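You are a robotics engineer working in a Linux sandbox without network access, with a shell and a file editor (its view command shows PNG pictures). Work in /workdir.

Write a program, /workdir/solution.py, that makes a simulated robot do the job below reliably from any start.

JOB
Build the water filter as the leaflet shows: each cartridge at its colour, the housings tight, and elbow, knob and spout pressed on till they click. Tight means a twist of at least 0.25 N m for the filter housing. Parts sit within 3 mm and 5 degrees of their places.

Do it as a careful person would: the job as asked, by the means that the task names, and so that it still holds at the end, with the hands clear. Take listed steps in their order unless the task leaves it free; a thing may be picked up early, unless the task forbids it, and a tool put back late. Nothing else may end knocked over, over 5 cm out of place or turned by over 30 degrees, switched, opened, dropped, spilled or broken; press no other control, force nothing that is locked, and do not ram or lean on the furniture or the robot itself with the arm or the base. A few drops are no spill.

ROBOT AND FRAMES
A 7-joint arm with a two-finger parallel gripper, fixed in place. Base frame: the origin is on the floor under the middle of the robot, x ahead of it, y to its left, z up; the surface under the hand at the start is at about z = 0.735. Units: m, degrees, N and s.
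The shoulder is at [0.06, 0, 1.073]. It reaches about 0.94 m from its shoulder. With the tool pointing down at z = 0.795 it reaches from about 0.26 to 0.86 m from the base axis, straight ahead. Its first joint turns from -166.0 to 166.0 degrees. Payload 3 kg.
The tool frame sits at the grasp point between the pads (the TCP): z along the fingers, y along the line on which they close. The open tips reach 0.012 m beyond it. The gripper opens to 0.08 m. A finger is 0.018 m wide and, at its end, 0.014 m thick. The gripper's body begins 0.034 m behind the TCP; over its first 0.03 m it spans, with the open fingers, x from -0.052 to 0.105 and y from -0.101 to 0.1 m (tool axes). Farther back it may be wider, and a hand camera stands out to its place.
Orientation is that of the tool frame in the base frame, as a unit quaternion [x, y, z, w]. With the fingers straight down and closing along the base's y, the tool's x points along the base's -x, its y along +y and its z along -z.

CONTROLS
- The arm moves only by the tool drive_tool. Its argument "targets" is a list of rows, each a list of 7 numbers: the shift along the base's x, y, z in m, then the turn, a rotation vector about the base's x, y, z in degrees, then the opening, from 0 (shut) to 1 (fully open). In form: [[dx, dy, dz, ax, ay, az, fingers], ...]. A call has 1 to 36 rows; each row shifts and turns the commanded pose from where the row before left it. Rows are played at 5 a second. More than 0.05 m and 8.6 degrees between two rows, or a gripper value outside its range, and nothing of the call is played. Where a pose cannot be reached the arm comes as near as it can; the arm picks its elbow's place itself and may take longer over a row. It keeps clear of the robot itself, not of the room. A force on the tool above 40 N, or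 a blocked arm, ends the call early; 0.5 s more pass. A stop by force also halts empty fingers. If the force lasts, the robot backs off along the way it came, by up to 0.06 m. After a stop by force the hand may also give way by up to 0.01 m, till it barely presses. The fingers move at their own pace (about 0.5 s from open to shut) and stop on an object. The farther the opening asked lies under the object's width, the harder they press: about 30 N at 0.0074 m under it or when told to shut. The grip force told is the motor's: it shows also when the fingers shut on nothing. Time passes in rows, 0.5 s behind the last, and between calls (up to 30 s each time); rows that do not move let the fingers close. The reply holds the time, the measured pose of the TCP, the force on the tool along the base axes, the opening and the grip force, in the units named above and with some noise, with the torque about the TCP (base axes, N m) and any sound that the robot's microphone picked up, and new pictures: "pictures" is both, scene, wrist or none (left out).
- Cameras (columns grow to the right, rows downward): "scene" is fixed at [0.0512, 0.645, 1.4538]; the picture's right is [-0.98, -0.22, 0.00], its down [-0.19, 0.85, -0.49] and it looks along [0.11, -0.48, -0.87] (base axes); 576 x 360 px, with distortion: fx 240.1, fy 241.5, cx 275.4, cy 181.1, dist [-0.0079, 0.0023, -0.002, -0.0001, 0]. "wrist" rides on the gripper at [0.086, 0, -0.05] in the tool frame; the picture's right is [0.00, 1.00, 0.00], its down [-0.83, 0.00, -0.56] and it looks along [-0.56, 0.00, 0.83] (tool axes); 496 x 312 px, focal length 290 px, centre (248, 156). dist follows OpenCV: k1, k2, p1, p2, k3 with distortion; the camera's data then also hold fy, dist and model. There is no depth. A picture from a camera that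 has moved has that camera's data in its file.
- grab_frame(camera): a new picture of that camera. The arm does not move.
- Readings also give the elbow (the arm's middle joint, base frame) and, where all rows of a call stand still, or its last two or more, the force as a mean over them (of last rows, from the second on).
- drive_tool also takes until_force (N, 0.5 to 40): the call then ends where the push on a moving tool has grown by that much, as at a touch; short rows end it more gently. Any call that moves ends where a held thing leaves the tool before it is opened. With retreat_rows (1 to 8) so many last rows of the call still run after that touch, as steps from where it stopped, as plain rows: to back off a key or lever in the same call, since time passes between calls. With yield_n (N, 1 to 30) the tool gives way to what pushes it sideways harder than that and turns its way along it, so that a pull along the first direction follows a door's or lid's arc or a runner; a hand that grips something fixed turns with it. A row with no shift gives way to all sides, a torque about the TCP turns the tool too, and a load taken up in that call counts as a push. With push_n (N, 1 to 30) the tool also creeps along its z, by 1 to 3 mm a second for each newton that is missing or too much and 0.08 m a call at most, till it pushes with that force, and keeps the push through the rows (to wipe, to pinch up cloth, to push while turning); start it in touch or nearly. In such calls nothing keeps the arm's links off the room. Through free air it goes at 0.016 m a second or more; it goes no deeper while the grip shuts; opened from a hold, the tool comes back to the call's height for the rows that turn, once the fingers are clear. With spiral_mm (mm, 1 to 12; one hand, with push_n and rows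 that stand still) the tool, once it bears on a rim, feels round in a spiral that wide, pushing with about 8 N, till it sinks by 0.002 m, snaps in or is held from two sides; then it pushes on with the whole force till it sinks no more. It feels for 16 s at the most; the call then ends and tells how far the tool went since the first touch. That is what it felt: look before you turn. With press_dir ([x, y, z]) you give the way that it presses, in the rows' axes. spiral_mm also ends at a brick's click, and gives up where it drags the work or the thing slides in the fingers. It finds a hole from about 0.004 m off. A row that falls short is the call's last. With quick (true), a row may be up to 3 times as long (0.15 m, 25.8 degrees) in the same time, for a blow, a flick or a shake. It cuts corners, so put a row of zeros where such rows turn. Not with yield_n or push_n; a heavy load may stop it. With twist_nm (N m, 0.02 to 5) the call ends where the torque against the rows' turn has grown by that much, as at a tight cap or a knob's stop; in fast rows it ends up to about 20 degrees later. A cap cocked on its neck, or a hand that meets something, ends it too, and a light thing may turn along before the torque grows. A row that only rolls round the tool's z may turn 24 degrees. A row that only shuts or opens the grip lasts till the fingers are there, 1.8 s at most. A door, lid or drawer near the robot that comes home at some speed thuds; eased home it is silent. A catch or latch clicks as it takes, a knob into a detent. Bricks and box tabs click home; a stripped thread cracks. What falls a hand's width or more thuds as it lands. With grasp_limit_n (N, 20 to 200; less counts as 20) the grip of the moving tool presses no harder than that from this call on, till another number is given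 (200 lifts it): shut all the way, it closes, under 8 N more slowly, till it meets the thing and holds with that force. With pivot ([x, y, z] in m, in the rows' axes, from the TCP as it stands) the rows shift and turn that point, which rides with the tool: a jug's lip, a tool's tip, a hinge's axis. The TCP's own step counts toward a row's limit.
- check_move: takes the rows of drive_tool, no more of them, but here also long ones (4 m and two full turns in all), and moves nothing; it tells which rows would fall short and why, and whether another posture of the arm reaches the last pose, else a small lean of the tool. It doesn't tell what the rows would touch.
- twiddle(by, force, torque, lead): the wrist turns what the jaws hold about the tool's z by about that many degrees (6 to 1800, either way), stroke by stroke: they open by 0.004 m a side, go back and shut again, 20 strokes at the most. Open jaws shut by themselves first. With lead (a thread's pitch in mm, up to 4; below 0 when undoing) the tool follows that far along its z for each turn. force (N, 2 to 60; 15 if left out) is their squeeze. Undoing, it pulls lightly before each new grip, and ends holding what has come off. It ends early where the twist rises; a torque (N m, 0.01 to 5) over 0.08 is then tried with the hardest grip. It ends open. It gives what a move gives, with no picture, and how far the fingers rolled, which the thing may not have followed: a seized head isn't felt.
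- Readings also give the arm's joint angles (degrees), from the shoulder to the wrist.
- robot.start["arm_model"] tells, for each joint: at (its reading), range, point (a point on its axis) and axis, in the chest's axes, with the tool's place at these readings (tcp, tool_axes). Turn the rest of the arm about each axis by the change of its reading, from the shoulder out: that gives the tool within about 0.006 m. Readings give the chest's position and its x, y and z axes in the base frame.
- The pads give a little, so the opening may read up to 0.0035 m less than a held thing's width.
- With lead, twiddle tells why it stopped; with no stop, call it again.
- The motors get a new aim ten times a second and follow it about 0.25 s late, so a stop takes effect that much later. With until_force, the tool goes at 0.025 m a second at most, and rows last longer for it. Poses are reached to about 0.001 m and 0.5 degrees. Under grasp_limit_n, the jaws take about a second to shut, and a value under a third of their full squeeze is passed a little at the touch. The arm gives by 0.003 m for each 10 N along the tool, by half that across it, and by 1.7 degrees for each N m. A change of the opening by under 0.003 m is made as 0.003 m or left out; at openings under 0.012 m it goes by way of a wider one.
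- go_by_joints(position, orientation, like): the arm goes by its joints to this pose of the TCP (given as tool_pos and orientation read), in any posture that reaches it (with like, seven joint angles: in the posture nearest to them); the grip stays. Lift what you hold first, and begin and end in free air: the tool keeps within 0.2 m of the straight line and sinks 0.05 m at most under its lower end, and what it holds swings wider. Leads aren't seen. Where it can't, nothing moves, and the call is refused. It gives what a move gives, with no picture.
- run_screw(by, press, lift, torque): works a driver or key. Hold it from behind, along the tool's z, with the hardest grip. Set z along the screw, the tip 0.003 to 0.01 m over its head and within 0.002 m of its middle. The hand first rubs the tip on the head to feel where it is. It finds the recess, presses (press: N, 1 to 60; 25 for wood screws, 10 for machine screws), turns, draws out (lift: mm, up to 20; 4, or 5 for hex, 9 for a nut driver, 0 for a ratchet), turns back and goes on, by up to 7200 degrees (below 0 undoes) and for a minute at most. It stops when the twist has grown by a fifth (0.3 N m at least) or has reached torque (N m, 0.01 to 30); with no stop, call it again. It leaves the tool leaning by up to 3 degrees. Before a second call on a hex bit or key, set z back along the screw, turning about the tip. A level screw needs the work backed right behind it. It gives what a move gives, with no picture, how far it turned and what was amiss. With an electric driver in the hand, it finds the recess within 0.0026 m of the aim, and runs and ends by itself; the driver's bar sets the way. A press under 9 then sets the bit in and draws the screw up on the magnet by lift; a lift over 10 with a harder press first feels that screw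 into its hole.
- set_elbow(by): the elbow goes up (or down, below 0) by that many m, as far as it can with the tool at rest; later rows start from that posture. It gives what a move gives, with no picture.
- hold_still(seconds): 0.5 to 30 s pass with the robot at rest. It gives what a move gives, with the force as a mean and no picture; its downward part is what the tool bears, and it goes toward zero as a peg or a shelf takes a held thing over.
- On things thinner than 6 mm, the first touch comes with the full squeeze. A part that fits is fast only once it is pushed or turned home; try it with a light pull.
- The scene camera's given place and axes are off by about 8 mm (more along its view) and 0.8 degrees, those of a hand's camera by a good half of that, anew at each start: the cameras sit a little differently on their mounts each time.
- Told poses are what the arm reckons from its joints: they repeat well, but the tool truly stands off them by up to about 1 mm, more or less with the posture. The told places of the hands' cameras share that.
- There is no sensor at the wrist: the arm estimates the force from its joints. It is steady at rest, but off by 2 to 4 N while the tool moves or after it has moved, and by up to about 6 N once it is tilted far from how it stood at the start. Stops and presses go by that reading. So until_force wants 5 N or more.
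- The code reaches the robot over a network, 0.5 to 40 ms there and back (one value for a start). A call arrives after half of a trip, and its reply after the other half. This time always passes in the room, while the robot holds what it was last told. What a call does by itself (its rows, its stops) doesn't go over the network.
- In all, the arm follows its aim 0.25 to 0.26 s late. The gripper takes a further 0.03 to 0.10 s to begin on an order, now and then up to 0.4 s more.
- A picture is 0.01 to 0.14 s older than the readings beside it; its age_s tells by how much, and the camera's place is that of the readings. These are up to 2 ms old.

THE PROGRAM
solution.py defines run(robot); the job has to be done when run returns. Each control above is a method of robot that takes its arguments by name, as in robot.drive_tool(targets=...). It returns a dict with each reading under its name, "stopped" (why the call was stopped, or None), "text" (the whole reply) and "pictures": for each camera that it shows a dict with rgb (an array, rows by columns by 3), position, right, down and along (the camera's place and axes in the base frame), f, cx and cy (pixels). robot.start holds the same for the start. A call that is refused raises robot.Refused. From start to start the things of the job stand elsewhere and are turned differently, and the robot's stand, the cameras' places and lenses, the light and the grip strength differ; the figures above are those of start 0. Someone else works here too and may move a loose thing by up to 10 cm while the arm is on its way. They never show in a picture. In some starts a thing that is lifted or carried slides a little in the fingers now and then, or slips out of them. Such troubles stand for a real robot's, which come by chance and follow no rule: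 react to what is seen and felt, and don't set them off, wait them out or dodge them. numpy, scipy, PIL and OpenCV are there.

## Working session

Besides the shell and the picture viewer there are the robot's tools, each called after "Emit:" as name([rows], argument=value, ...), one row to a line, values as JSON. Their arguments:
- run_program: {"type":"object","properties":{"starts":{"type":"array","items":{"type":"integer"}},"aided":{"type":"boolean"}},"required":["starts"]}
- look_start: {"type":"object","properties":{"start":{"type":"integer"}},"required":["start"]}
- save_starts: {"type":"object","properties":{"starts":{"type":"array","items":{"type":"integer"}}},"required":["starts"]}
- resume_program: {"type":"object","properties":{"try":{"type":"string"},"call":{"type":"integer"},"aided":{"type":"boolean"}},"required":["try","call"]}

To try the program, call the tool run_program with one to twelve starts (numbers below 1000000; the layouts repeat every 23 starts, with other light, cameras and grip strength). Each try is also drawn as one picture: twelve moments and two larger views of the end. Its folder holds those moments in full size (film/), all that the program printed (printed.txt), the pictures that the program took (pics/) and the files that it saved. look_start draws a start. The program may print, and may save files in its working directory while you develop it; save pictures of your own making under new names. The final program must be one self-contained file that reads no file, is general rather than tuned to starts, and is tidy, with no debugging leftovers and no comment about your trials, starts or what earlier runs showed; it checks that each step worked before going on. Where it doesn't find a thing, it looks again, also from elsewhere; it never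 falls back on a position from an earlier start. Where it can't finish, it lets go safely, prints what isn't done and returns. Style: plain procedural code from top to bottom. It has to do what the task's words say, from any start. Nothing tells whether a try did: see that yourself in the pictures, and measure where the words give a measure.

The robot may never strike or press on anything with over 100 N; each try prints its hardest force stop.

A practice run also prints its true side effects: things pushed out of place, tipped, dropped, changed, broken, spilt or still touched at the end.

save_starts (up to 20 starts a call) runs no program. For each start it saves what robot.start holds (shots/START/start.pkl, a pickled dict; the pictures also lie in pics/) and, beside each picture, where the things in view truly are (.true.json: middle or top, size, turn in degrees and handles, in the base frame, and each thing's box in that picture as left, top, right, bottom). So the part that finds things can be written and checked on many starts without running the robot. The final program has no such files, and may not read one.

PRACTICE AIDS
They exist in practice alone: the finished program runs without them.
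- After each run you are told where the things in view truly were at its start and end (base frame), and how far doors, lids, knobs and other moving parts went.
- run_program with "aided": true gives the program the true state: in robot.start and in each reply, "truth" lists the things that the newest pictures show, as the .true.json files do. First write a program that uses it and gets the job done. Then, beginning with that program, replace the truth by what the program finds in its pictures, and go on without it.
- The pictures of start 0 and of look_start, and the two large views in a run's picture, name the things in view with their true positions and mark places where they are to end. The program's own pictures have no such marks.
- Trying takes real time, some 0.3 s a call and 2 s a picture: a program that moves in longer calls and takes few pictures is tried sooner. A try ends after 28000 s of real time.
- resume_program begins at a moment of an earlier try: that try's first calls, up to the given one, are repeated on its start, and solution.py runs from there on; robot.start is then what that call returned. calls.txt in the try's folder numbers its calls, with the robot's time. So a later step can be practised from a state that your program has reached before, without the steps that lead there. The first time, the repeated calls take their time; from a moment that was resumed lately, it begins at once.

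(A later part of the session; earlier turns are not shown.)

```bash
cd /workdir && cat src/60_finding.py src/65_looking.py
```

```text
# ---------------------------------------------------------------------------- finding things


def ramp(values, zero, one):
    return np.clip((values - zero) / (one - zero), 0, 1).astype(np.float32)


def measure_light(job, views):
    """Takes the colour of white and the warmth of the wood from the pictures."""
    pixels = np.vstack([view['rgb'][::3, ::3][view['free'][::3, ::3] > 0] for view in views])
    darkest = pixels.min(1)
    white = np.median(pixels[darkest >= np.percentile(darkest, 95)], 0)
    job['balance'] = (white.mean() / white).astype(np.float32)
    pixels = pixels * job['balance'] + 0.03
    warmth = np.log(pixels[:, 0] / pixels[:, 2])
    job['warmth'] = np.median(warmth[warmth > 0.3])


def colour_maps(job, view):
    """For each colour, how well each pixel of a picture matches it."""
    if 'colours' not in view:
        red, green, blue = cv2.split(cv2.GaussianBlur(view['rgb'], (0, 0), 0.7) * job['balance'] + np.float32(0.03))
        warmth, light = np.log(red / blue) / job['warmth'], (red + green + blue) / 3
        yellow = (green - blue) / np.maximum(red - blue, 0.02)
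        neutral = ramp(warmth, 0.5, 0.25) * ramp(warmth, -0.9, -0.55)
        wood = ramp(warmth, 0.15, 0.35)
        busy = np.hypot(*[cv2.Sobel(np.log(light), cv2.CV_32F, k, 1 - k) / 8 for k in (0, 1)])
        view['colours'] = {
            'white': neutral * ramp(light, 0.35, 0.55), 'grey': neutral * ramp(light, 0.18, 0.3),
            'black': ramp(warmth, 0.7, 0.4) * ramp(warmth, -1.2, -0.8) * ramp(light, 0.38, 0.26),
            'clear': ramp(warmth, 0.5, 0.25), 'blue': ramp(warmth, -0.45, -0.9),
            'orange': ramp(warmth, 1.3, 1.6) * ramp(red - blue, 0.2, 0.35),
            'pine': wood * ramp(yellow, 0.45, 0.53), 'walnut': wood * ramp(yellow, 0.53, 0.45),
            'chrome': ramp(cv2.GaussianBlur(busy, (0, 0), 1.2), 0.025, 0.09)}
    return view['colours']


def silhouette(job, view, solid, swell):
    """Mask of the pixels that a solid, taken larger by swell, covers in a picture."""
    camera, mask = camera_of(job, view), np.zeros_like(view['free'])
    half = np.array(solid['half']) + swell
    if len(half) == 3:
        corners = box_points(*[np.linspace(-h, h, 5) for h in half])
    else:
        angle, height = grid(np.radians(np.arange(0, 360, 30)), (-half[1], half[1]))
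        corners = np.c_[half[0] * np.cos(angle), half[0] * np.sin(angle), height]
    corners = carry(solid['pose'], corners)
    ahead = (corners - camera[:3, 3]) @ camera[:3, 2] > 5
    if ahead.any():
        paint(mask, project(view, camera, corners[ahead]), 1)
    return mask


def unexplained(job, view, known):
    """Mask of the pixels that neither the fingers nor the known things account for."""
    mask = view['free'].copy()
    for solid in solids_of([thing for thing in known if thing['kind'] != 'board']):
        plain = solid['colour'] in ('white', 'black', 'blue', 'orange', 'pine')
        mask *= 1 - silhouette(job, view, solid, 3) * (colour_maps(job, view)[solid['colour']] if plain else 1)
    return mask


def belief(job, views, masks, colour, points):
    """How far the pictures agree that there is this colour at the points."""
    total, seen = 0.1, 0.5
    for view, mask in zip(views, masks):
        pair = sample(cv2.merge([colour_maps(job, view)[colour] * mask, mask]), project(view, camera_of(job, view), points))
        total, seen = total + pair[..., 0], seen + pair[..., 1]
    return total / seen


def skin(piece, swell):
    """Points on the walls of a piece that is taken larger or smaller by swell."""
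    if len(piece['half']) == 3:
        x, y, z = piece['half']
        points = box_points(np.linspace(-1, 1, 9) * (x + swell), np.linspace(-1, 1, 7) * (y + swell), (-1, 0, 1))
        return carry(piece['pose'], points[points[:, 2] == 0] + UP * z / 2)
    radius, half = piece['half']
    if piece['bore'] > 0.7 * radius and half < 5:
        rings = [(radius + swell, 0), (piece['bore'] - swell, 0)] if swell > 0 else [((radius + piece['bore']) / 2, 0)]
    else:
        ends = max(half + min(swell, 0), 0)
        rings = [(max(radius + swell, 0), z) for z in np.linspace(-ends, ends, int(half / 12) + 2)]
        rings += [(radius / 2, side * (half + swell)) for side in (-1, 1) if swell > 0]
    angle = np.linspace(0, 2 * np.pi, 4 + 2 * int(radius / 6), endpoint=False)
    return carry(piece['pose'], np.vstack([np.c_[r * np.cos(angle), r * np.sin(angle), z + 0 * angle] for r, z in rings]))


def probes(kind, margin):
    """For each colour of a thing: points that should show it, and points around it that should not."""
    shape, found = SHAPES[kind], []
    for colour in dict.fromkeys(piece['colour'] for piece in shape):
        pieces = [piece for piece in shape if piece['colour'] == colour]
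        if colour != 'brass' and (colour != 'chrome' or kind == 'spout'):
            inner = np.vstack([skin(piece, -0.7 * margin) for piece in pieces])
            outer = np.vstack([skin(piece, margin) for piece in pieces])
            outer = outer[gaps(outer, shape if colour == 'clear' else pieces) > 0.8 * margin]
            found.append((colour, inner, outer, 1.0 if len(inner) > 25 or len(shape) == 1 else 0.4))
    return found


def likeness(job, views, masks, kind, poses, margin, quick=False):
    """How much each pose looks like a thing of this kind, from zero to one."""
    scores, weights = [], []
    for colour, inner, outer, weight in probes(kind, margin):
        if quick:
            inner, outer = inner[::len(inner) // 5 + 1], outer[::len(outer) // 5 + 1]
        scores.append(belief(job, views, masks, colour, carry(poses, inner)).mean(1) -
                      0.7 * belief(job, views, masks, colour, carry(poses, outer)).mean(1))
        weights.append(weight)
    return np.average(scores, 0, weights)


def ground_height(job, places):
    """Height of what a thing at each of the places would rest on."""
    height = np.full(len(places), TABLE)
    for thing in job['things']:
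        if thing['kind'] in ('board', 'rest', 'base', 'stand'):
            slab = solids_of([thing])[0]
            local = (places[:, :2] - slab['pose'][:2, 3]) @ slab['pose'][:2, :2]
            over = (np.abs(local) < slab['half'][:2]).all(1)
            height[over] = np.maximum(height[over], slab['pose'][2, 3] + slab['half'][2])
    return height


def resting_ways(kind):
    """The ways in which a thing can rest, likeliest first, each as poses on level ground around the origin."""
    yaws = turn(z=np.arange(0, 360, 10))
    if kind not in LENGTHS:
        return [turn(z=np.arange(0, 360, 4))]
    if kind == 'seal':
        return [shift(z=[0])]
    if kind == 'spout':
        return [yaws @ shift(z=9) @ turn(y=90) @ turn(z=spin) @ shift(0, 0, -85) for spin in (0, 180)]
    radius, length = SHAPES[kind][0]['half'][0], LENGTHS[kind]
    lying = yaws @ shift(z=radius) @ turn(y=90) @ shift(z=-length / 2)
    if kind == 'elbow':
        return [yaws, *[lying @ turn(z=spin) for spin in (-92, 92, 0)], yaws @ shift(z=length) @ turn(x=180)]
    return [yaws[:1], lying[:18] if kind in CARTRIDGES else lying]


def upright(thing):
    return abs(thing['pose'][2, 2]) > np.cos(np.radians(2))


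def refit(job, views, thing, windows=(4, 3, 2, 1.5)):
    """Fits a thing's pose to the pictures and tells how well its outline matches."""
    level = upright(thing) and thing['kind'] != 'spout'
    height = 0.3 if thing['kind'] in LENGTHS else 0.01
    return fit(job, views, [thing], [4, 4, height, 0.01, 0.01, 5] if level else [4, 4, 4, 4, 4, 6], windows)[0]


def polish(thing, merit, spread, frame, count=150):
    """Tries ever smaller changes of a thing's pose, along the axes of a frame, and keeps those of most merit."""
    random = np.random.default_rng(0)
    for scale in (1, 0.7, 0.5, 0.3, 0.15):
        changes = np.vstack([np.zeros(6), scale * random.normal(size=(count, 6)) * spread])
        poses = frame @ shift(*changes[:, :3].T) @ turn(*changes[:, 3:].T) @ inverse(frame) @ thing['pose']
        thing['pose'] = poses[np.argmax(merit(poses))]


def edge_merit(job, view, thing):
    """A measure, for poses near a thing's own, of how much of its outline lies on edges of the picture."""
    camera = camera_of(job, view)
    points, runs = visible_outline(thing, [], view, camera)
    normals = unit(project(view, camera, points + 0.1 * runs) - project(view, camera, points))[:, ::-1] * [1, -1]
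    points = carry(inverse(thing['pose']), points)
    smooth = cv2.GaussianBlur(view['rgb'], (0, 0), 1.5)
    slopes = [cv2.Sobel(smooth, cv2.CV_32F, 1 - k, k) / 8 * view['free'][..., None] for k in (0, 1)]

    def merit(poses):
        pixels = project(view, camera, carry(poses, points))
        across = sum(sample(slopes[k], pixels) * normals[:, k, None] for k in (0, 1))
        return np.tanh(np.linalg.norm(across, axis=-1) / 0.05).sum(1) / max(len(points), 20)
    return merit


def search(job, views, kind, centre, radius):
    """The likeliest thing of a kind within a radius that isn't known yet, with a score up to one."""
    masks = [unexplained(job, view, things_but(job, job['held'])) for view in views]
    margin = {'board': 14, 'base': 10}.get(kind, 5)
    span = np.arange(-radius, radius, 0.8 * margin)
    places = np.stack(grid(centre[0] + span, centre[1] + span, [0]), 1)
    places = places[(np.hypot(*(places - centre)[:, :2].T) < radius) & (np.hypot(*(places - SHOULDER)[:, :2].T) < 1100)]
    places[:, 2] = BOARD if kind in ('board', 'base') else ground_height(job, places)
    if kind == 'stand' and (places[:, 2] > TABLE).any():
        places = places[places[:, 2] > TABLE]
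    if kind != 'board':
        core = skin(SHAPES[kind][0], -5) if kind == 'seal' else [(0, 0, CORE_HEIGHTS.get(kind, 16))]
        hint = belief(job, views, masks, SHAPES[kind][kind == 'housing']['colour'], places[:, None] + core).mean(1)
        places = places[np.argsort(-hint)[:np.clip(np.sum(hint > 0.5), 50, 1500)]]
    found = []
    for ways in resting_ways(kind):
        poses = (shift(*places.T)[:, None] @ ways).reshape(-1, 4, 4)
        poses = poses[np.argsort(-likeness(job, views, masks, kind, poses, margin, quick=True))[:800]]
        thing = new_thing(kind, poses[np.argmax(likeness(job, views, masks, kind, poses, margin))])
        spread = [margin / 2, margin / 2, 0, 0, 0, 3] if upright(thing) else [2, 2, 2, 3, 3, 4]
        polish(thing, partial(likeness, job, views, masks, kind, margin=margin), spread, shift(*solids_of([thing])[0]['pose'][:3, 3]))
        edges = refit(job, views, thing, (margin, 0.7 * margin, 3, 2, 1.5))
        thing['score'] = edges * likeness(job, views, masks, kind, thing['pose'][None], margin)[0]
        found.append(thing)
    return max(found, key=lambda thing: thing['score'] + 0.03 * (thing is found[0]))


def search_spout(job, views, stand):
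    """The spout as it sits on its stand."""
    masks = [unexplained(job, view, things_but(job, stand)) for view in views]
    yaw, lean = grid(np.arange(0, 360, 4), (0, 3, 6))
    poses = stand['pose'] @ shift(z=12.5) @ turn(z=yaw) @ turn(x=lean)
    thing = new_thing('spout', poses[np.argmax(likeness(job, views, masks, 'spout', poses, 6))])
    polish(thing, partial(likeness, job, views, masks, 'spout', margin=6), [0.3, 0.3, 0, 1.2, 1.2, 3], stand['pose'] @ shift(z=22))
    edges = fit(job, views, [thing], [0.5, 0.5, 0.2, 2, 2, 3], (4, 3, 2, 1.5))[0]
    thing['score'] = edges * likeness(job, views, masks, 'spout', thing['pose'][None], 6)[0]
    return thing


# ---------------------------------------------------------------------------- looking

GOOD_SCORE = 0.27
SURVEY_VIEWS = ((-330, -60, -45, 60, 400), (-330, -60, 45, 60, 400), (-100, -80, 90, 70, 380), (-60, -60, 0, 80, 350),
                (0, -40, -60, 55, 330), (100, -80, -75, 70, 380), (340, -80, -45, 60, 400), (340, -80, 45, 60, 400),
                (100, -60, 30, 45, 380))


def take_picture(job):
    pause(job, pictures='wrist')
    return read_picture(job['reply'])


def past_held(job, view):
    """A picture with the held part blanked out."""
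    masks = [1 - silhouette(job, view, solid, 4) for solid in solids_of([job['held']] if job['held'] else [])]
    return dict(view, free=np.prod([view['free']] + masks, 0))


def viewpoints(target, distance):
    """Tool poses within easy reach that aim the camera at a target, with the yaw, pitch and distance of each."""
    yaw, pitch, scale = grid(np.arange(-90, 181, 15), np.arange(35, 91, 5), (0.85, 1, 1.15, 1.3))
    tools = turn(z=heading(target - SHOULDER) + yaw) @ turn(y=pitch - CAMERA_PITCH) @ DOWN
    cameras = tools @ CAMERA_MOUNT
    tools[:, :3, 3] = target - distance * scale[:, None] * cameras[:, :3, 2] - cameras[:, :3, 3]
    easy = strain(tools) < 0.8
    return tools[easy], yaw[easy], pitch[easy], scale[easy]


def look_from_above(job, target, yaw, pitch, distance):
    """A list with one picture of a place, taken from well above everything; empty if the arm can't get there."""
    tools, yaws, pitches, scales = viewpoints(target, distance)
    costs = np.abs(yaws - yaw) / 30 + np.abs(pitches - pitch) / 15 + 3 * np.abs(scales - 1)
    for tool in [tools[k] for k in np.argsort(costs) if tools[k, 2, 3] > 970][:2]:
        if travel(job, tool):
            return [past_held(job, take_picture(job))]
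    return []


def observe(job, thing, distance, count, target=None):
    """Pictures of a thing, or of one place on it, from several sides on which nothing hides it."""
    target = middle_of(thing) if target is None else target
    tools, _, pitches, scales = viewpoints(target, distance)
    if len(tools):
        free = clearance(tools, obstacles(job), hand_points(job)) > 30
        tools, pitches, scales = tools[free], pitches[free], scales[free]
    eyes = (tools @ CAMERA_MOUNT)[:, :3, 3]
    marks = target + np.array([(0, 0, 0), (12, 0, 5), (-12, 0, 5), (0, 12, 5), (0, -12, 5)])
    rays = marks[:, None] + np.linspace(0.06, 0.8, 16)[:, None] * (eyes[:, None] - marks)[:, :, None]
    costs = 5 * (gaps(rays, obstacles(job, thing)).min(2) < 2).mean(1) + np.abs(pitches - 50) / 40 + 2 * scales + strain(tools)
    views = []
    for _ in range(count + 2):
        if len(views) < count and len(tools):
            here = tool_pose(job)
            best = np.argmin(costs + np.abs(posture(tools)['roll'] - posture(here)['roll']) / 200)
            costs += 3 * ramp(angle_between(eyes - target, eyes[best] - target), 60, 0)
            if travel(job, tools[best]):
                views.append(past_held(job, take_picture(job)))
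    return views


def first_of(job, kind):
    return next(thing for thing in job['things'] if thing['kind'] == kind)


def facing_away(pose):
    """A pose, turned round if need be so that its y leads away from the robot."""
    return pose @ turn(z=180) if carry(inverse(pose), SHOULDER)[1] > 0 else pose


def survey(job):
    """Finds the base, sets the camera's place on the hand right by it, and then finds everything else."""
    for bearings in ((-40, 10, 60), (35, -15, -65)):
        targets = [carry(shift(SHOULDER[0]) @ turn(z=bearing), (680, 0, TABLE)) for bearing in bearings]
        views = [view for target in targets for view in look_from_above(job, target, 0, 60, 580)]
        if not views:
            continue
        measure_light(job, views)
        base = search(job, views, 'base', np.array([500, 100, 0]), 700)
        for x, y, *view in SURVEY_VIEWS:
            views += look_from_above(job, carry(facing_away(base['pose']), (x, y, 0)), *view)
        measure_light(job, views)
        base = search(job, views, 'base', base['pose'][:3, 3], 130)
        fingers = dict(views[0], rgb=np.median([view['rgb'] for view in views], 0).astype(np.float32))
        if fit(job, views, [base], [10, 10, 5, 0.02, 0.02, 3], (12, 9, 7, 5, 3, 2, 1.5), fingers=fingers)[0] > 0.5:
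            break
        job['mount'] = CAMERA_MOUNT
    else:
        return False
    job.update(base=base, things=[base], survey=views)
    board = search(job, views, 'board', base['pose'][:3, 3], 130)
    board['pose'] = facing_away(board['pose'])
    job['things'] += [board, new_thing('leaflet', board['pose'])]
    for kind in ('stand', 'rest', *['seal'] * 3, *['housing'] * 3, 'carbon', 'mineral', 'sediment', 'knob', 'elbow'):
        job['things'].append(search(job, views, kind, base['pose'][:3, 3], 620))
    job['things'].append(search_spout(job, views, first_of(job, 'stand')))
    sharp = [thing for thing in job['things'] if thing['kind'] in ('seal', 'knob', *CARTRIDGES)
             and upright(thing) and thing['score'] > GOOD_SCORE]
    fit(job, views, [base] + sharp, [4, 4, 0.3, 0.01, 0.01, 3], (3, 2, 1.5), fingers=fingers)
    for thing in job['things']:
        if thing['kind'] in LENGTHS and thing['score'] < 0.2:
            locate(job, thing)
    return True


def rate(job, views, thing):
    """How well a thing, where it is thought to be, matches the pictures."""
    masks = [unexplained(job, view, things_but(job, thing, job['held'])) for view in views]
    edges = fit(job, views, [thing], [0.01] * 6, (1.5,))[0]
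    return edges * likeness(job, views, masks, thing['kind'], thing['pose'][None], 5)[0]


def find_again(job, views, thing, radius):
    """Updates a thing's pose and score from new pictures, if they show it within a radius of its last place."""
    others = dict(job, things=things_but(job, thing))
    kept = dict(thing)
    refit(others, views, kept, (6, 4, 3, 2, 1.5))
    kept['score'] = rate(others, views, kept)
    options = [search(others, views, thing['kind'], middle_of(thing), radius), kept]
    if thing['kind'] == 'spout':
        options.append(search_spout(others, views, first_of(job, 'stand')))
    best = max(options, key=lambda option: option['score'])
    print('   find_again', thing['kind'], radius, [round(float(o['score']), 2) for o in options], 'moved', middle_of(best) - middle_of(thing))  # DEBUG
    if best['score'] < GOOD_SCORE * (0.6 if thing['kind'] == 'spout' else 1):
        return False
    thing.update(pose=best['pose'], score=best['score'])
    return True


def locate(job, thing):
    """Looks closely at a thing; where it isn't found, looks around it and then over the whole table."""
    distance = {'housing': 270, 'spout': 300, 'base': 380, **dict.fromkeys(CARTRIDGES, 250)}.get(thing['kind'], 200)
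    for wide in (0, 1, 2, None):
        before = middle_of(thing)
        if find_again(job, observe(job, thing, distance, 3), thing, 25 if wide == 0 else 40):
            if np.linalg.norm(middle_of(thing) - before) < 45:
                return True
        elif wide is not None:
            around = np.r_[before[:2], BOARD]
            if wide == 0:
                places = [(around, yaw, 65, 430) for yaw in (-60, 0, 60)]
            else:
                places = [(carry(facing_away(job['base']['pose']), (x, y - 70 * wide + 70, 0)), yaw * (3 - 2 * wide), pitch, far + 60)
                          for x, y, yaw, pitch, far in SURVEY_VIEWS]
            views = [view for place in places for view in look_from_above(job, *place)]
            if thing['kind'] == 'spout':
                find_again(job, views, first_of(job, 'stand'), 130)
            find_again(job, views, thing, (200, 700, 900)[wide])
    return False
```

```bash
cd /workdir && cat src/70_planning.py src/80_handling.py
```

```text
# ---------------------------------------------------------------------------- planning

SEAL_SQUEEZE = 36.0
KEYED = ('elbow', 'spout')


def holds(places, yaws, tilts, width, backs=(0,), cost=0.0, steepest=-1, frame=np.eye(4)):
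    """Ways to hold a part; those that lean no more than steepest will do for fitting it."""
    return [{'pose': shift(*place) @ frame @ turn(z=yaw) @ turn(y=tilt) @ DOWN @ shift(z=-back), 'width': width,
             'cost': cost + back / 10, 'final': abs(tilt) <= steepest and not back}
            for place in places for yaw in yaws for tilt in tilts for back in backs]


def ways_to_hold(kind):
    near, far = range(-25, 26, 5), [tilt for tilt in range(-140, 141, 10) if abs(tilt) > 25]
    if kind == 'seal':
        return (holds([(0, 0, 3.5)], [0], range(-20, 21, 5), 55, steepest=20) +
                holds([(0, 0, 13.5)], [0], range(-10, 11, 5), 55, cost=3, steepest=10))
    if kind in CARTRIDGES:
        return (holds([(0, 0, 79)], [0], [*near, *far], 33.4, (0, 4), steepest=40) +
                holds([(0, 0, 64), (0, 0, 49), (0, 0, 18)], [0], far, 33.4, (0, 4), cost=0.2))
    if kind == 'housing':
        return (holds([(0, 0, 103)], [0], near, 52, steepest=25) +
                holds([(0, 0, 92), (0, 0, 33)], [0], far, 52, (0, 5), cost=0.6) +
                holds([(0, 0, 11)], [0], [tilt for tilt in far if abs(tilt) > 90], 57, (0, 5), cost=1) +
                holds([(0, 0, 75), (0, 0, 58)], [0], far, 52, (0, 5)))
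    if kind == 'knob':
        return (holds([(0, 0, 14.5), (0, 0, 16.5)], [0], range(-40, 41, 5), 26.4, steepest=40) +
                holds([(0, 0, 10), (0, 0, 16)], [0], far, 26.4, (0, 4), cost=1))
    if kind == 'elbow':
        yaws = [side + yaw for side in (0, 180) for yaw in range(-30, 31, 10)]
        return (holds([(0, 0, 24.5)], yaws, range(-55, 56, 5), 26, steepest=55) +
                holds([(-5.5, 0, 23.6)], (-90, 90), range(-120, 121, 5), 37, (1, 4), cost=0.5) +
                holds([(0, 0, 15.5)], (0, 180), range(-30, 31, 10), 31, (2.5, 4), cost=0.5, frame=turn(x=90)) +
                holds([(0, 0, 15.5)], (0, 180), range(-30, 31, 10), 31, (2.5, 4), cost=0.5, frame=turn(x=-90)))
    arc = [(0, -35 + 35 * np.cos(a), 130 + 35 * np.sin(a)) for a in np.radians((70, 90))]
    return holds(arc, (-90, 90), range(-35, 36, 5), 10, steepest=35)


def grips_for(kind):
    """The ways to hold a part in which the hand doesn't foul it; one for fitting also has to show its foot."""
    grips, shape = [], SHAPES[kind]
    for grip in ways_to_hold(kind):
        pads = np.stack(grid((-9, -4, 0, 4, 9), np.array([-1, 1]) * (grip['width'] / 2 + 2), range(-20, 13, 4)), 1)
        palm, fingers = [gaps(carry(grip['pose'], points), shape).min() for points in (BODY_POINTS, pads)]
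        camera = grip['pose'] @ CAMERA_MOUNT
        foot = (shape[0]['half'][0] + 1) * unit(camera[:3, 3] * [1, 1, 0])
        shown = angle_between(foot - camera[:3, 3], camera[:3, 2]) < 25.5 and not hidden(camera[:3, 3], foot[None], shape, 0)[0]
        if palm > 4.5 and fingers > 0.1:
            grips.append(dict(grip, final=grip['final'] and (shown or kind == 'elbow')))
    return {key: np.array([grip[key] for grip in grips]) for key in grips[0]}


def raised(tools, distance):
    """Tool poses drawn back as nearly upward as the part between the fingers allows."""
    closing = tools[..., :3, 1]
    return shift(*(distance * unit(UP - closing[..., 2:] * closing)).T) @ tools


def in_the_way(job, part):
    """What the hand has to miss when it grips a part; lying parts count as thinner, since they roll aside."""
    rolling = [thing for thing in things_but(job, part) if thing['kind'] in LENGTHS and abs(thing['pose'][2, 2]) < 0.3]
    thinner = [dict(solid, half=(solid['half'][0] - 2.5, solid['half'][1])) for solid in solids_of(rolling)]
    return obstacles(job, part, *rolling) + thinner


def efforts(tools, widths, solids, rise, closed=None):
    """How awkward it is to grip or let go at each tool pose and to rise from it; infinite where it can't be done."""
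    shape, widths = tools.shape[:-2], np.broadcast_to(widths, tools.shape[:-2]).ravel()
    tools = tools.reshape(-1, 4, 4)
    tilt, slope = angle_between(tools[:, :3, 2], -UP), np.abs(tools[:, 2, 1])
    load = np.maximum(strain(tools), strain(shift(z=rise) @ tools))
    costs = np.full(len(tools), np.inf)
    for width in np.unique(widths):
        chosen = np.flatnonzero((widths == width) & (load < 0.95) & (tilt < 95) & (slope < 0.5))
        tips = np.vstack([finger_points(width + 7), finger_points(closed or width)])
        if len(chosen):
            fingers = clearance(tools[chosen], solids, tips)
            chosen, fingers = chosen[fingers > 0.7], fingers[fingers > 0.7]
        if len(chosen):
            body = np.min([clearance(raised(tools[chosen], d), solids, BODY_POINTS) for d in (0, 40)], 0)
            costs[chosen] = np.where(body > 3.5, 1.5 * ramp(body, 14, 3) + ramp(fingers, 5, 0), np.inf)
    costs += 2 * load ** 2 + (tilt / 60) ** 2 + 4 * slope + np.abs(posture(tools)['roll']) / 400
    return costs.reshape(shape)


def alike_poses(kind, pose):
    """All the poses in which a part would look the same."""
    if kind in KEYED:
        return pose[None]
    if abs(pose[2, 2]) < 0.9:
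        pose = pose @ turn(z=heading(pose[2, :3]))
    poses = pose @ SPINS
    return np.vstack([poses, poses @ shift(z=LENGTHS[kind]) @ turn(x=180)]) if kind in (*CARTRIDGES, 'seal') else poses


def free_spots(job, part):
    """Level, open places on the board or the table before it, the handiest first."""
    spots = carry(first_of(job, 'board')['pose'], np.stack(grid(np.arange(-400, 401, 40), np.arange(-290, 100, 30), [0]), 1))
    around = spots[:, None] + 65 * SPINS[::4, :3, 0]
    heights = ground_height(job, around.reshape(-1, 3)).reshape(len(spots), -1)
    spots[:, 2], around[..., 2] = heights[:, 0], heights
    masks = [view['free'] for view in job['survey']]
    wood = belief(job, job['survey'], masks, 'pine', around).min(1)
    room = gaps(spots, solids_of(things_but(job, part, first_of(job, 'board'))))
    usable = (np.ptp(heights, axis=1) < 1) & (room > 70) & ((heights[:, 0] > TABLE) | (wood > 0.35))
    costs = np.abs(np.hypot(*(spots - SHOULDER)[:, :2].T) - 520) - 2 * np.minimum(room, 190)
    chosen = []
    for spot in spots[usable][np.argsort(costs[usable])]:
        if all(np.linalg.norm(spot - other) > 130 for other in chosen):
            chosen.append(spot)
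    return chosen[:3]


def stops_for(job, part, spot):
    """Lots of poses in which a part can be put down at a spot, the best lot first; alike poses share a row."""
    if part['kind'] == 'spout':
        return [(first_of(job, 'stand')['pose'] @ shift(z=12.5) @ SPINS)[:, None]]
    ways = [shift(*spot) @ way for way in resting_ways(part['kind'])[:3]]
    if part['kind'] == 'elbow':
        on_rim = [ways[0][::2] @ shift(z=2.7) @ turn(x=lean) for lean in (-12, 12)]
        return [poses[:, None] for poses in (ways[0], np.vstack(on_rim), np.vstack(ways[1:])[::2])]
    return [(ways[0] @ SPINS)[None]] + [way[::2, None] @ turn(z=[0, 180]) for way in ways[1:]]


def plan_move(job, part, seat, rise):
    """The best way to bring a part to its seat, or else to a stop from which it can be taken further; or None."""
    kind, solids = part['kind'], in_the_way(job, part)
    grips, poses = grips_for(kind), alike_poses(kind, part['pose'])
    tools, widths, final = poses[:, None] @ grips['pose'], grips['width'], grips['final']
    picking = efforts(tools, widths, solids, 40, SEAL_SQUEEZE if kind == 'seal' else None) + grips['cost']
    if not np.isfinite(picking).any():
        return None
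    seats = alike_poses(kind, seat)[:len(SPINS)]
    placing = np.full((len(seats), len(final)), np.inf)
    placing[:, final] = efforts(seats[:, None] @ grips['pose'][final], widths[final], solids, rise)
    ahead, goals, direct, tables = placing.min(0), seats[placing.argmin(0)], final.copy(), []
    for stops in [stops for spot in free_spots(job, part) for stops in stops_for(job, part, spot)]:
        if (picking + ahead).min() < 6 + 5 * len(tables):
            break
        tables.append((stops, efforts(stops[:, :, None] @ grips['pose'], widths, solids, 40)))
        for stops, table in tables * 3:
            onward = (table + grips['cost'] + ahead).min((1, 2), keepdims=True)
            through = (table + onward + 2).reshape(-1, len(final))
            better = through.min(0) < ahead
            ahead[better], direct[better] = through.min(0)[better], False
            goals[better] = stops.reshape(-1, 4, 4)[through.argmin(0)[better]]
    spin, index = np.unravel_index(np.argmin(picking + ahead), picking.shape)
    plan = {'cost': picking[spin, index] + ahead[index], 'part': part, 'pose': poses[spin], 'tool': tools[spin, index],
            'width': widths[index], 'goal': goals[index], 'direct': direct[index]}
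    return plan if np.isfinite(plan['cost']) else None


# ---------------------------------------------------------------------------- handling parts

TOUCH = 7.0


def lowest_point(part):
    return min(skin(piece, 0.01)[:, 2].min() for piece in solids_of([part]))


def opening_for(job, part, tool, width):
    """The widest opening around a part that the things next to it leave room for."""
    solids, plays = in_the_way(job, part), (22, 16, 11, 7)
    rooms = [clearance(tool[None], solids, finger_points(width + play))[0] for play in plays]
    return width + next(play for play, room in zip(plays, rooms) if room >= min(rooms[-1] - 0.5, 7))


def standoff(job, part, tool):
    """How far the tool has to be raised for the fingers to pass well over a part."""
    top = max(skin(piece, 0.01)[:, 2].max() for piece in solids_of([part]))
    return max(top - carry(tool, finger_points(job['opening']))[:, 2].min(), 0) + 18


def still_there(job, part):
    """Checks in a new picture, if the part is in view, that it hasn't been moved."""
    view, others, seen = take_picture(job), dict(job, things=things_but(job, part)), dict(part)
    if len(visible_outline(part, obstacles(job, part), view, camera_of(job, view))[0]) < 20:
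        print('   still_there: not in view')  # DEBUG
        return True
    edges = refit(others, [view], seen, (7, 5, 3, 2))
    print('   still_there', round(edges, 2), round(rate(others, [view], seen), 2), middle_of(seen) - middle_of(part))  # DEBUG
    return rate(others, [view], seen) > 0.06 and np.linalg.norm(middle_of(seen) - middle_of(part)) < 5


def let_go(job):
    """Opens the fingers and draws the hand up from the part."""
    part, job['held'] = job['held'], None
    set_opening(job, opening_for(job, part, tool_pose(job), job['width']))
    move_straight(job, raised(tool_pose(job), standoff(job, part, tool_pose(job))), pace=12)


def pick_up(job, plan):
    """Grips a part as planned and lifts it; tells whether it is then held."""
    part, tool, width = plan['part'], plan['tool'], plan['width']
    set_opening(job, opening_for(job, part, tool, width))
    above = raised(tool, standoff(job, part, tool))
    if not travel(job, above) or not still_there(job, part):
        return False
    move_straight(job, tool, pace=4, until_force=TOUCH)
    if np.linalg.norm(tool_pose(job)[:3, 3] - tool[:3, 3]) > 2.5:
        print('   pick_up: touched early', tool_pose(job)[:3, 3] - tool[:3, 3], job['reply']['contact_force'])  # DEBUG
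        move_straight(job, above, pace=12)
        return False
    grip = inverse(tool_pose(job)) @ plan['pose']
    set_opening(job, width + 1)
    reached = set_opening(job, SEAL_SQUEEZE if part['kind'] == 'seal' else 0)
    print('   gripped', round(reached, 1), job['reply']['gripper_force'])  # DEBUG
    job.update(held=part, grip=grip, width=width)
    if lost_hold(job) or reached > width + 4:
        let_go(job)
        return False
    lift = plan['pose'][:3, 2] if part['kind'] == 'spout' else UP
    move_straight(job, shift(*32 * lift) @ tool_pose(job), pace=8)
    return not lost_hold(job)


def measure_grip(job, view):
    """Takes from a picture how the held part really sits between the fingers; tells how far it had slid."""
    part, tool = job['held'], view['tool']
    part['pose'] = before = tool @ job['grip']
    edges = fit(job, [view], [part], [2, 0.3, 2, 0.3, 2, 0.3], (8, 6, 4, 3, 2), [tool])[0]
    print('   measure_grip', round(edges, 2), *step_between(inverse(tool) @ before, inverse(tool) @ part['pose']))  # DEBUG
    job['grip'] = inverse(tool) @ part['pose']
    return edges


def tool_for(job, pose, height=0.0):
    """The tool pose that holds the part at a height over a pose."""
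    return shift(z=height) @ pose @ inverse(job['grip'])


def lower(job, goal, height, force=TOUCH, pace=2.0):
    """Lowers the held part towards a height over a pose till it touches; tells the height that it got to."""
    move_straight(job, tool_for(job, goal, height), pace=pace, until_force=force)
    print('   lower', round(job['held']['pose'][2, 3] - goal[2, 3], 1), job['held']['pose'][:2, 3] - goal[:2, 3], job['reply']['contact_force'], (job['reply']['stopped'] or '')[:150])  # DEBUG
    return job['held']['pose'][2, 3] - goal[2, 3]


def put_down(job, goal):
    """Sets the held part down at a free place and lets go of it; tells whether that worked."""
    if not travel(job, tool_for(job, goal, 35)):
        return False
    measure_grip(job, take_picture(job))
    if not travel(job, tool_for(job, goal, 30)):
        return False
    lower(job, goal, 8, pace=5)
    lower(job, goal, -8)
    if lost_hold(job) or not job['reply']['stopped']:
        return False
    let_go(job)
    return True


def put_aside(job):
    """Frees the hand: sets the held part down at a free place, or else right below where it is."""
    part = job['held']
    for stops in [stops for spot in free_spots(job, part) for stops in stops_for(job, part, spot)]:
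        goals = stops.reshape(-1, 4, 4)
        costs = efforts(goals @ inverse(job['grip']), job['width'], obstacles(job), 35)
        if lost_hold(job) or np.isfinite(costs.min()) and put_down(job, goals[np.argmin(costs)]):
            break
    if job['held'] and not lost_hold(job):
        move_straight(job, shift(z=TABLE - lowest_point(part) - 5) @ tool_pose(job), pace=3, until_force=TOUCH)
    if job['held']:
        let_go(job)
```

```bash
cd /workdir && cat src/85_fitting.py src/90_run.py src/dev.py
```

```text
# ---------------------------------------------------------------------------- fitting parts to the base

SEAT_HEIGHTS = {'seal': SLAB, 'housing': 40.0, 'elbow': SLAB, 'knob': SLAB, 'spout': SLAB, **dict.fromkeys(CARTRIDGES, BOSS_TOP)}
# Heights of a part's foot over its seat: where it is checked on the way down, where it has entered, where it is aimed.
WAYS_DOWN = {'seal': ((54, 28), 14.5, 10.5), 'housing': ((122, 22), 14, 5), 'elbow': ((23,), 9.5, -2),
             'knob': ((20,), 7, -2), 'spout': ((28,), 13, -2), **dict.fromkeys(CARTRIDGES, ((32,), 5, -4))}
PRESS = 30.0
THREAD_PITCH, THREAD_TURNS, TIGHT = 3.0, 3.0, 0.45


def check_base(job, views):
    """Refines the base's pose from pictures; tells whether they show it where it was thought to be."""
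    base = job['base']
    before = base['pose']
    edges = fit(job, views, [base], [1, 1, 0.2, 0.01, 0.01, 0.3], (5, 3, 2, 1.5))[0]
    print('   check_base', round(edges, 2), *step_between(before, base['pose']))  # DEBUG
    if edges < 0.3:
        base['pose'] = before
    return edges >= 0.3


def reachable(job, tool):
    points = np.vstack([BODY_POINTS, finger_points(job['width'])])
    return strain(tool) < 1.1 and clearance(tool[None], obstacles(job), points)[0] > -1


def feel_in(job, goal, entered, aim):
    """Lowers the held part onto its stub, trying places close by if it lands on the rim; tells where it went in."""
    offsets = [(0, 0)] + [radius * np.array([np.cos(a), np.sin(a)]) for radius, count in ((1.5, 6), (3, 10))
                          for a in np.linspace(0, 2 * np.pi, count, endpoint=False)]
    for offset in offsets:
        trial = shift(*offset) @ goal
        height = job['held']['pose'][2, 3] - goal[2, 3]
        settle(job, tool_for(job, trial, height))
        height = lower(job, trial, aim)
        if lost_hold(job):
            break
        if height < entered:
            return trial
        move_straight(job, tool_for(job, trial, height + 3))
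    return None


def press_home(job, goal):
    """Presses the held part down till it clicks."""
    for force in (PRESS - 8, PRESS, PRESS + 7):
        if 'snap' not in job['sounds'] and not lost_hold(job):
            lower(job, goal, -14, force, pace=1.0)
    return 'snap' in job['sounds']


def insert(job, goal):
    """Brings the held part down onto its seat, checking the grip and the base on the way; tells whether it is on."""
    base, kind = job['base'], job['held']['kind']
    seat = inverse(base['pose']) @ goal
    (hover, *closer), entered, aim = WAYS_DOWN[kind]
    if not travel(job, tool_for(job, goal, hover)):
        return False
    for height in (hover, *closer):
        if height < hover and lower(job, goal, height, pace=4) > height + 3 or lost_hold(job):
            return False
        view = take_picture(job)
        if kind != 'seal' or height < hover:
            measure_grip(job, view)
        check_base(job, [past_held(job, view)])
        goal = base['pose'] @ seat
        if not reachable(job, tool_for(job, goal, max(aim, 0))):
            print('   insert: not reachable')  # DEBUG
            return False
        settle(job, tool_for(job, goal, height))
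    job['sounds'] = ''
    goal = feel_in(job, goal, entered, aim)
    return goal is not None and (kind not in ('elbow', 'knob', 'spout') or press_home(job, goal))


def plan_stroke(job, housing, axis):
    """The grip and the angles, from first to last, of the longest stroke with which a housing can be turned."""
    angles, tilts = np.arange(0, -720, -5), np.arange(-24, 25, 4)
    grips = shift(z=103) @ turn(y=tilts) @ DOWN
    costs = efforts((axis @ turn(z=angles[:72]))[:, None] @ grips, 56, obstacles(job, housing), 10)
    strokes = []
    for grip, tilt, column in zip(grips, tilts, np.tile(costs, (2, 1)).T):
        for first in range(72):
            count = min(np.argmax(np.r_[column[first:], np.inf] > 2.6), 29)
            rolls = posture(axis @ turn(z=angles[first:first + max(count, 1)]) @ grip)['roll']
            if count > 4 and np.abs(np.diff(rolls)).max() < 30:
                strokes.append((5 * count - 2 * abs(tilt) - 20 * column[first:first + count].mean(), grip,
                                angles[first], angles[first + count - 1]))
    return max(strokes, key=lambda stroke: stroke[0])[1:] if strokes else None


def turn_about_upright(job, angle, pace, rise=0.0, **options):
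    """Turns the tool about the upright through the grip; tells how far it turned."""
    before, count = tool_pose(job), int(np.ceil(abs(angle) / pace))
    drive(job, [(UP * rise / count, UP * angle / count)] * count, **options)
    return step_between(before, tool_pose(job))[1][2]


def screw_tight(job, housing, seat):
    """Screws a housing down stroke by stroke till it takes the twist asked for; tells whether it does."""
    axis = job['base']['pose'] @ seat
    stroke = plan_stroke(job, housing, axis)
    if stroke is None:
        return False
    grip, first, last = stroke
    print('   stroke', first, last, grip[:3, 2])  # DEBUG
    turned, tight = 0.0, False
    set_opening(job, 62)
    if not travel(job, shift(z=60) @ axis @ turn(z=first) @ grip):
        return False
    while not tight and turned < 360 * (THREAD_TURNS + 2):
        left = max(360 * THREAD_TURNS - turned, 0)
        start = shift(z=left * THREAD_PITCH / 360) @ axis @ turn(z=first) @ grip
        far = np.linalg.norm(start[:3, 3] - tool_pose(job)[:3, 3]) > 10
        move_straight(job, start, **({'pace': 5, 'until_force': TOUCH} if far else {}))
        if not settle(job, start) or abs(set_opening(job, 0) - 52) > 4:
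            break
        pause(job, 3)
        rest = job['reply']['torque'][2]
        done = turn_about_upright(job, last - first, 7 if left > first - last + 120 else 2.5,
                                  (last - first) * THREAD_PITCH / 360, twist_nm=TIGHT)
        turned -= done
        stopped = job['reply']['stopped']
        print('   turned', round(turned), 'torque', rest, job['reply']['torque'], job['reply']['contact_force'], (stopped or '')[:200])  # DEBUG
        tight = bool(stopped) and abs(job['reply']['torque'][2] - rest) > 0.3
        set_opening(job, 62)
        if not tight and abs(done) > 1:
            turn_about_upright(job, -done, 8)
    set_opening(job, 62)
    move_straight(job, shift(z=50) @ tool_pose(job), pace=12)
    return tight


def seated(job, part, seat):
    """Looks whether a part sits at its seat, and leaves it with the pose in which it is seen."""
    base = job['base']
    part['pose'] = base['pose'] @ seat
    views = observe(job, part, 280, 2, carry(part['pose'], UP * min(LENGTHS[part['kind']] / 2, 40)))
    check_base(job, views)
    part['pose'] = place = base['pose'] @ seat
    edges = fit(job, views, [part], [2, 2, 4, 2, 2, 4], (6, 4, 3, 2, 1.5), [place])[0]
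    move, rotation = step_between(place, part['pose'])
    print('   seated', round(edges, 2), round(rate(job, views, part), 2), move, rotation)  # DEBUG
    return True


def join_base(job, part, seat):
    """From now on a fitted part counts as a piece of the base."""
    firm = part['kind'] in ('housing', 'knob', 'elbow')
    pieces = [dict(piece, pose=seat @ piece['pose'], edges=piece['edges'] * firm) for piece in part['shape']]
    job['base']['shape'] = job['base']['shape'] + pieces
    job['things'] = things_but(job, part)


# ---------------------------------------------------------------------------- the job

STEPS = ([('seal', x, 0) for x in BOSSES], [(kind, x, 0) for kind, x in zip(CARTRIDGES, BOSSES)],
         [('housing', x, 0) for x in BOSSES], [('elbow', -157, 0)], [('knob', 157, -27)], [('spout', 157, 24)])


def seat_of(task):
    kind, x, y = task
    return shift(x, y, SEAT_HEIGHTS[kind])


def plan_task(job, task, part):
    (hover, *_), _, aim = WAYS_DOWN[task[0]]
    lowest = max(aim + 2.5, 0)
    plan = plan_move(job, part, job['base']['pose'] @ seat_of(task) @ shift(z=lowest), hover - lowest)
    if plan and plan['direct']:
        plan['goal'] = shift(z=-lowest) @ plan['goal']
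    return plan


def easiest(job, tasks):
    """Of the tasks left in a step and the loose parts for them, the pair that is easiest to do now."""
    firsts = {task[0]: task for task in reversed(tasks)}
    pairs = [(firsts[thing['kind']], thing) for thing in job['things'] if thing['kind'] in firsts]
    plans = [plan_task(job, *pair) for pair in pairs]
    return pairs[np.argmin([(plan['cost'] if plan else 100) + 50 * pair[1].get('failures', 0) for plan, pair in zip(plans, pairs)])]


def install(job, task, part):
    """Finds a part, takes it to its seat by way of any stops that it needs, and checks it there."""
    seat = seat_of(task)
    for _ in range(6):
        plan = plan_task(job, task, part) if locate(job, part) else None
        show_plan(job, task, part, plan)  # DEBUG
        if plan is None:
            return False
        if pick_up(job, plan):
            if not plan['direct']:
                put_down(job, plan['goal'])
            elif insert(job, plan['goal']):
                let_go(job)
                if (task[0] != 'housing' or screw_tight(job, part, seat)) and seated(job, part, seat):
                    join_base(job, part, seat)
                    return True
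        if job['held']:
            move_straight(job, shift(z=40) @ tool_pose(job), pace=10)
            put_aside(job)
    return False


def build(job):
    """Does the steps in their order; tells what is left undone."""
    if not survey(job):
        return [task for step in STEPS for task in step]
    for number, step in enumerate(STEPS):
        tasks, failures = list(step), 0
        while tasks and failures < 4:
            task, part = easiest(job, tasks)
            if install(job, task, part):
                tasks.remove(task)
            else:
                part['failures'] = part.get('failures', 0) + 1
                failures += 1
        if tasks:
            return tasks + [task for later in STEPS[number + 1:] for task in later]
    return []


def run(robot):
    job = {'robot': robot, 'reply': robot.start, 'opening': 80.0, 'held': None, 'sounds': '', 'mount': CAMERA_MOUNT,
           'things': []}
    home = tool_pose(job)
    left = build(job)
    set_opening(job, 80)
    travel(job, home)
    if left:
        print('Not done:', ', '.join(kind for kind, _, _ in left))
    else:
        print('The water filter is built.')
# ---- development hook
import pickle as _pickle, traceback as _tb, time as _time
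_run = run
np.set_printoptions(precision=2, suppress=True, linewidth=200)
class _Spy:
    def __init__(s, robot):
        s._r = robot; s.start = robot.start; s.Refused = robot.Refused; s.log = []; s.n = 0; s.truth = {}; s.last = robot.start; s.trace = open('trace.txt', 'w', buffering=1)
    def __getattr__(s, name):
        def call(**kw):
            r = getattr(s._r, name)(**kw); s.n += 1
            if 'tool_pos' in r: s.last = r
            if 'tool_pos' in r:
                rows = np.array(kw.get('targets', np.zeros((0, 7)))); tot = rows.sum(0)
                s.trace.write(f"{s.n} {len(rows)}r d{np.round(tot[:3]*1000,1)} a{np.round(tot[3:6],1)} o{rows[-1,6]*80 if len(rows) else 0:.0f} { {k:v for k,v in kw.items() if k!='targets'} or ''} -> p{np.round(np.array(r['tool_pos'])*1000,1)} q{np.round(r['joint angles']).astype(int)} f{r['contact_force']} w{r['gripper_width']*1000:.1f} g{r['gripper_force']} {(r['stopped'] or '')[:70]} {r.get('heard') or ''}\n")
            if r.get('stopped') and 'until_force' not in kw and 'twist_nm' not in kw: print(f'   [call {s.n} {name} stopped: {r["stopped"][:200]}]', s.last['tool_pos'], s.last['joint angles'])
            if r.get('heard'): print(f'   [call {s.n} heard {r["heard"]}]')
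            if r.get('pictures'):
                s.log.append(dict(call=s.n, t=s.last['t'], tool_pos=s.last['tool_pos'], orientation=s.last['orientation'], joints=s.last['joint angles'], width=s.last['gripper_width'], pictures=r['pictures'], truth=r.get('truth', [])))
            return r
        return call
def run(robot):
    global SPY
    SPY = _Spy(robot); t0 = _time.process_time()
    import contextlib
    with open('out.txt', 'w') as f, contextlib.redirect_stdout(f):
        try: _run(SPY) if not globals().get('RESUME') else _resume(SPY)
        except Exception: print('CRASH', _tb.format_exc())
    print(''.join(l[:200] for l in open('out.txt') if l.startswith(('CRASH', 'Not done', 'The water', '!!'))), end='')
    print('cpu', round(_time.process_time() - t0), 'calls', SPY.n, 'pictures', len(SPY.log), 't', SPY.last['t'])
    _pickle.dump(SPY.log, open('log.pkl', 'wb'))
_KIND={'filter base':'base','housing seal':'seal','sediment cartridge':'sediment','carbon cartridge':'carbon','mineral cartridge':'mineral','filter housing':'housing','spout':'spout','tap knob':'knob','inlet elbow':'elbow','seal rest':'rest','walnut pastry board':'board','spout stand':'stand'}
_MID={'base':(0,0,36),'seal':(0,0,3),'sediment':(0,0,49),'carbon':(0,0,49),'mineral':(0,0,49),'housing':(0,0,61),'spout':(0,-31,85.5),'knob':(0,0,9.5),'elbow':(-5.5,0,16)}
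def _err(th):
    T=[t for l in SPY.log[-3:] for t in l['truth'] if _KIND.get(t['name'])==th['kind']]
    if not T: return ''
    c=carry(th['pose'],_MID[th['kind']]); t=min(T[::-1],key=lambda t:np.linalg.norm(np.array(t['centre'])*1000-c))
    return f"err {c-np.array(t['centre'])*1000} yaw {wrap(heading(th['pose'][:3,0])-t['yaw']):.1f}"
def show_plan(job, task, part, plan):
    s=f"[{SPY.n} p{len(SPY.log)}] {task} at {middle_of(part).round()} {_err(part)} "
    if plan:
        g=inverse(plan['pose'])@plan['tool']
        s+=f"cost {plan['cost']:.1f} tilt {np.degrees(np.arctan2(g[2,0],-g[2,2])):.0f} h {g[2,3]:.0f} yaw {heading(g[:3,1])-90:.0f} "+('direct' if plan['direct'] else f"stop {plan['goal'][:3,3].round()} up {plan['goal'][2,2]:.2f}")
    print(s if plan else s+'NO PLAN')
    _pickle.dump({k:v for k,v in job.items() if k not in ('robot','reply','survey')},open(f'job{SPY.n}.pkl','wb'))
def _resume(robot):
    global survey
    folder, call = RESUME; SPY.n = call
    state = _pickle.load(open(f'{folder}/job{call}.pkl', 'rb'))
    views = [read_picture(dict(l, gripper_width=l['width'])) for l in _pickle.load(open(state.get('source', folder) + '/log.pkl', 'rb'))[:12]]
    def survey(job):
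        job.update(state, survey=views, source=state.get('source', folder)); return True
    for step in STEPS:
        done = [p for p in state['base']['shape'][len(SHAPES['base']):]]
        step[:] = [t for t in step if not any(p['half'] == SHAPES[t[0]][0]['half'] and np.linalg.norm(p['pose'][:2, 3] - t[1:]) < 1 for p in done)]
    _run(robot)
```

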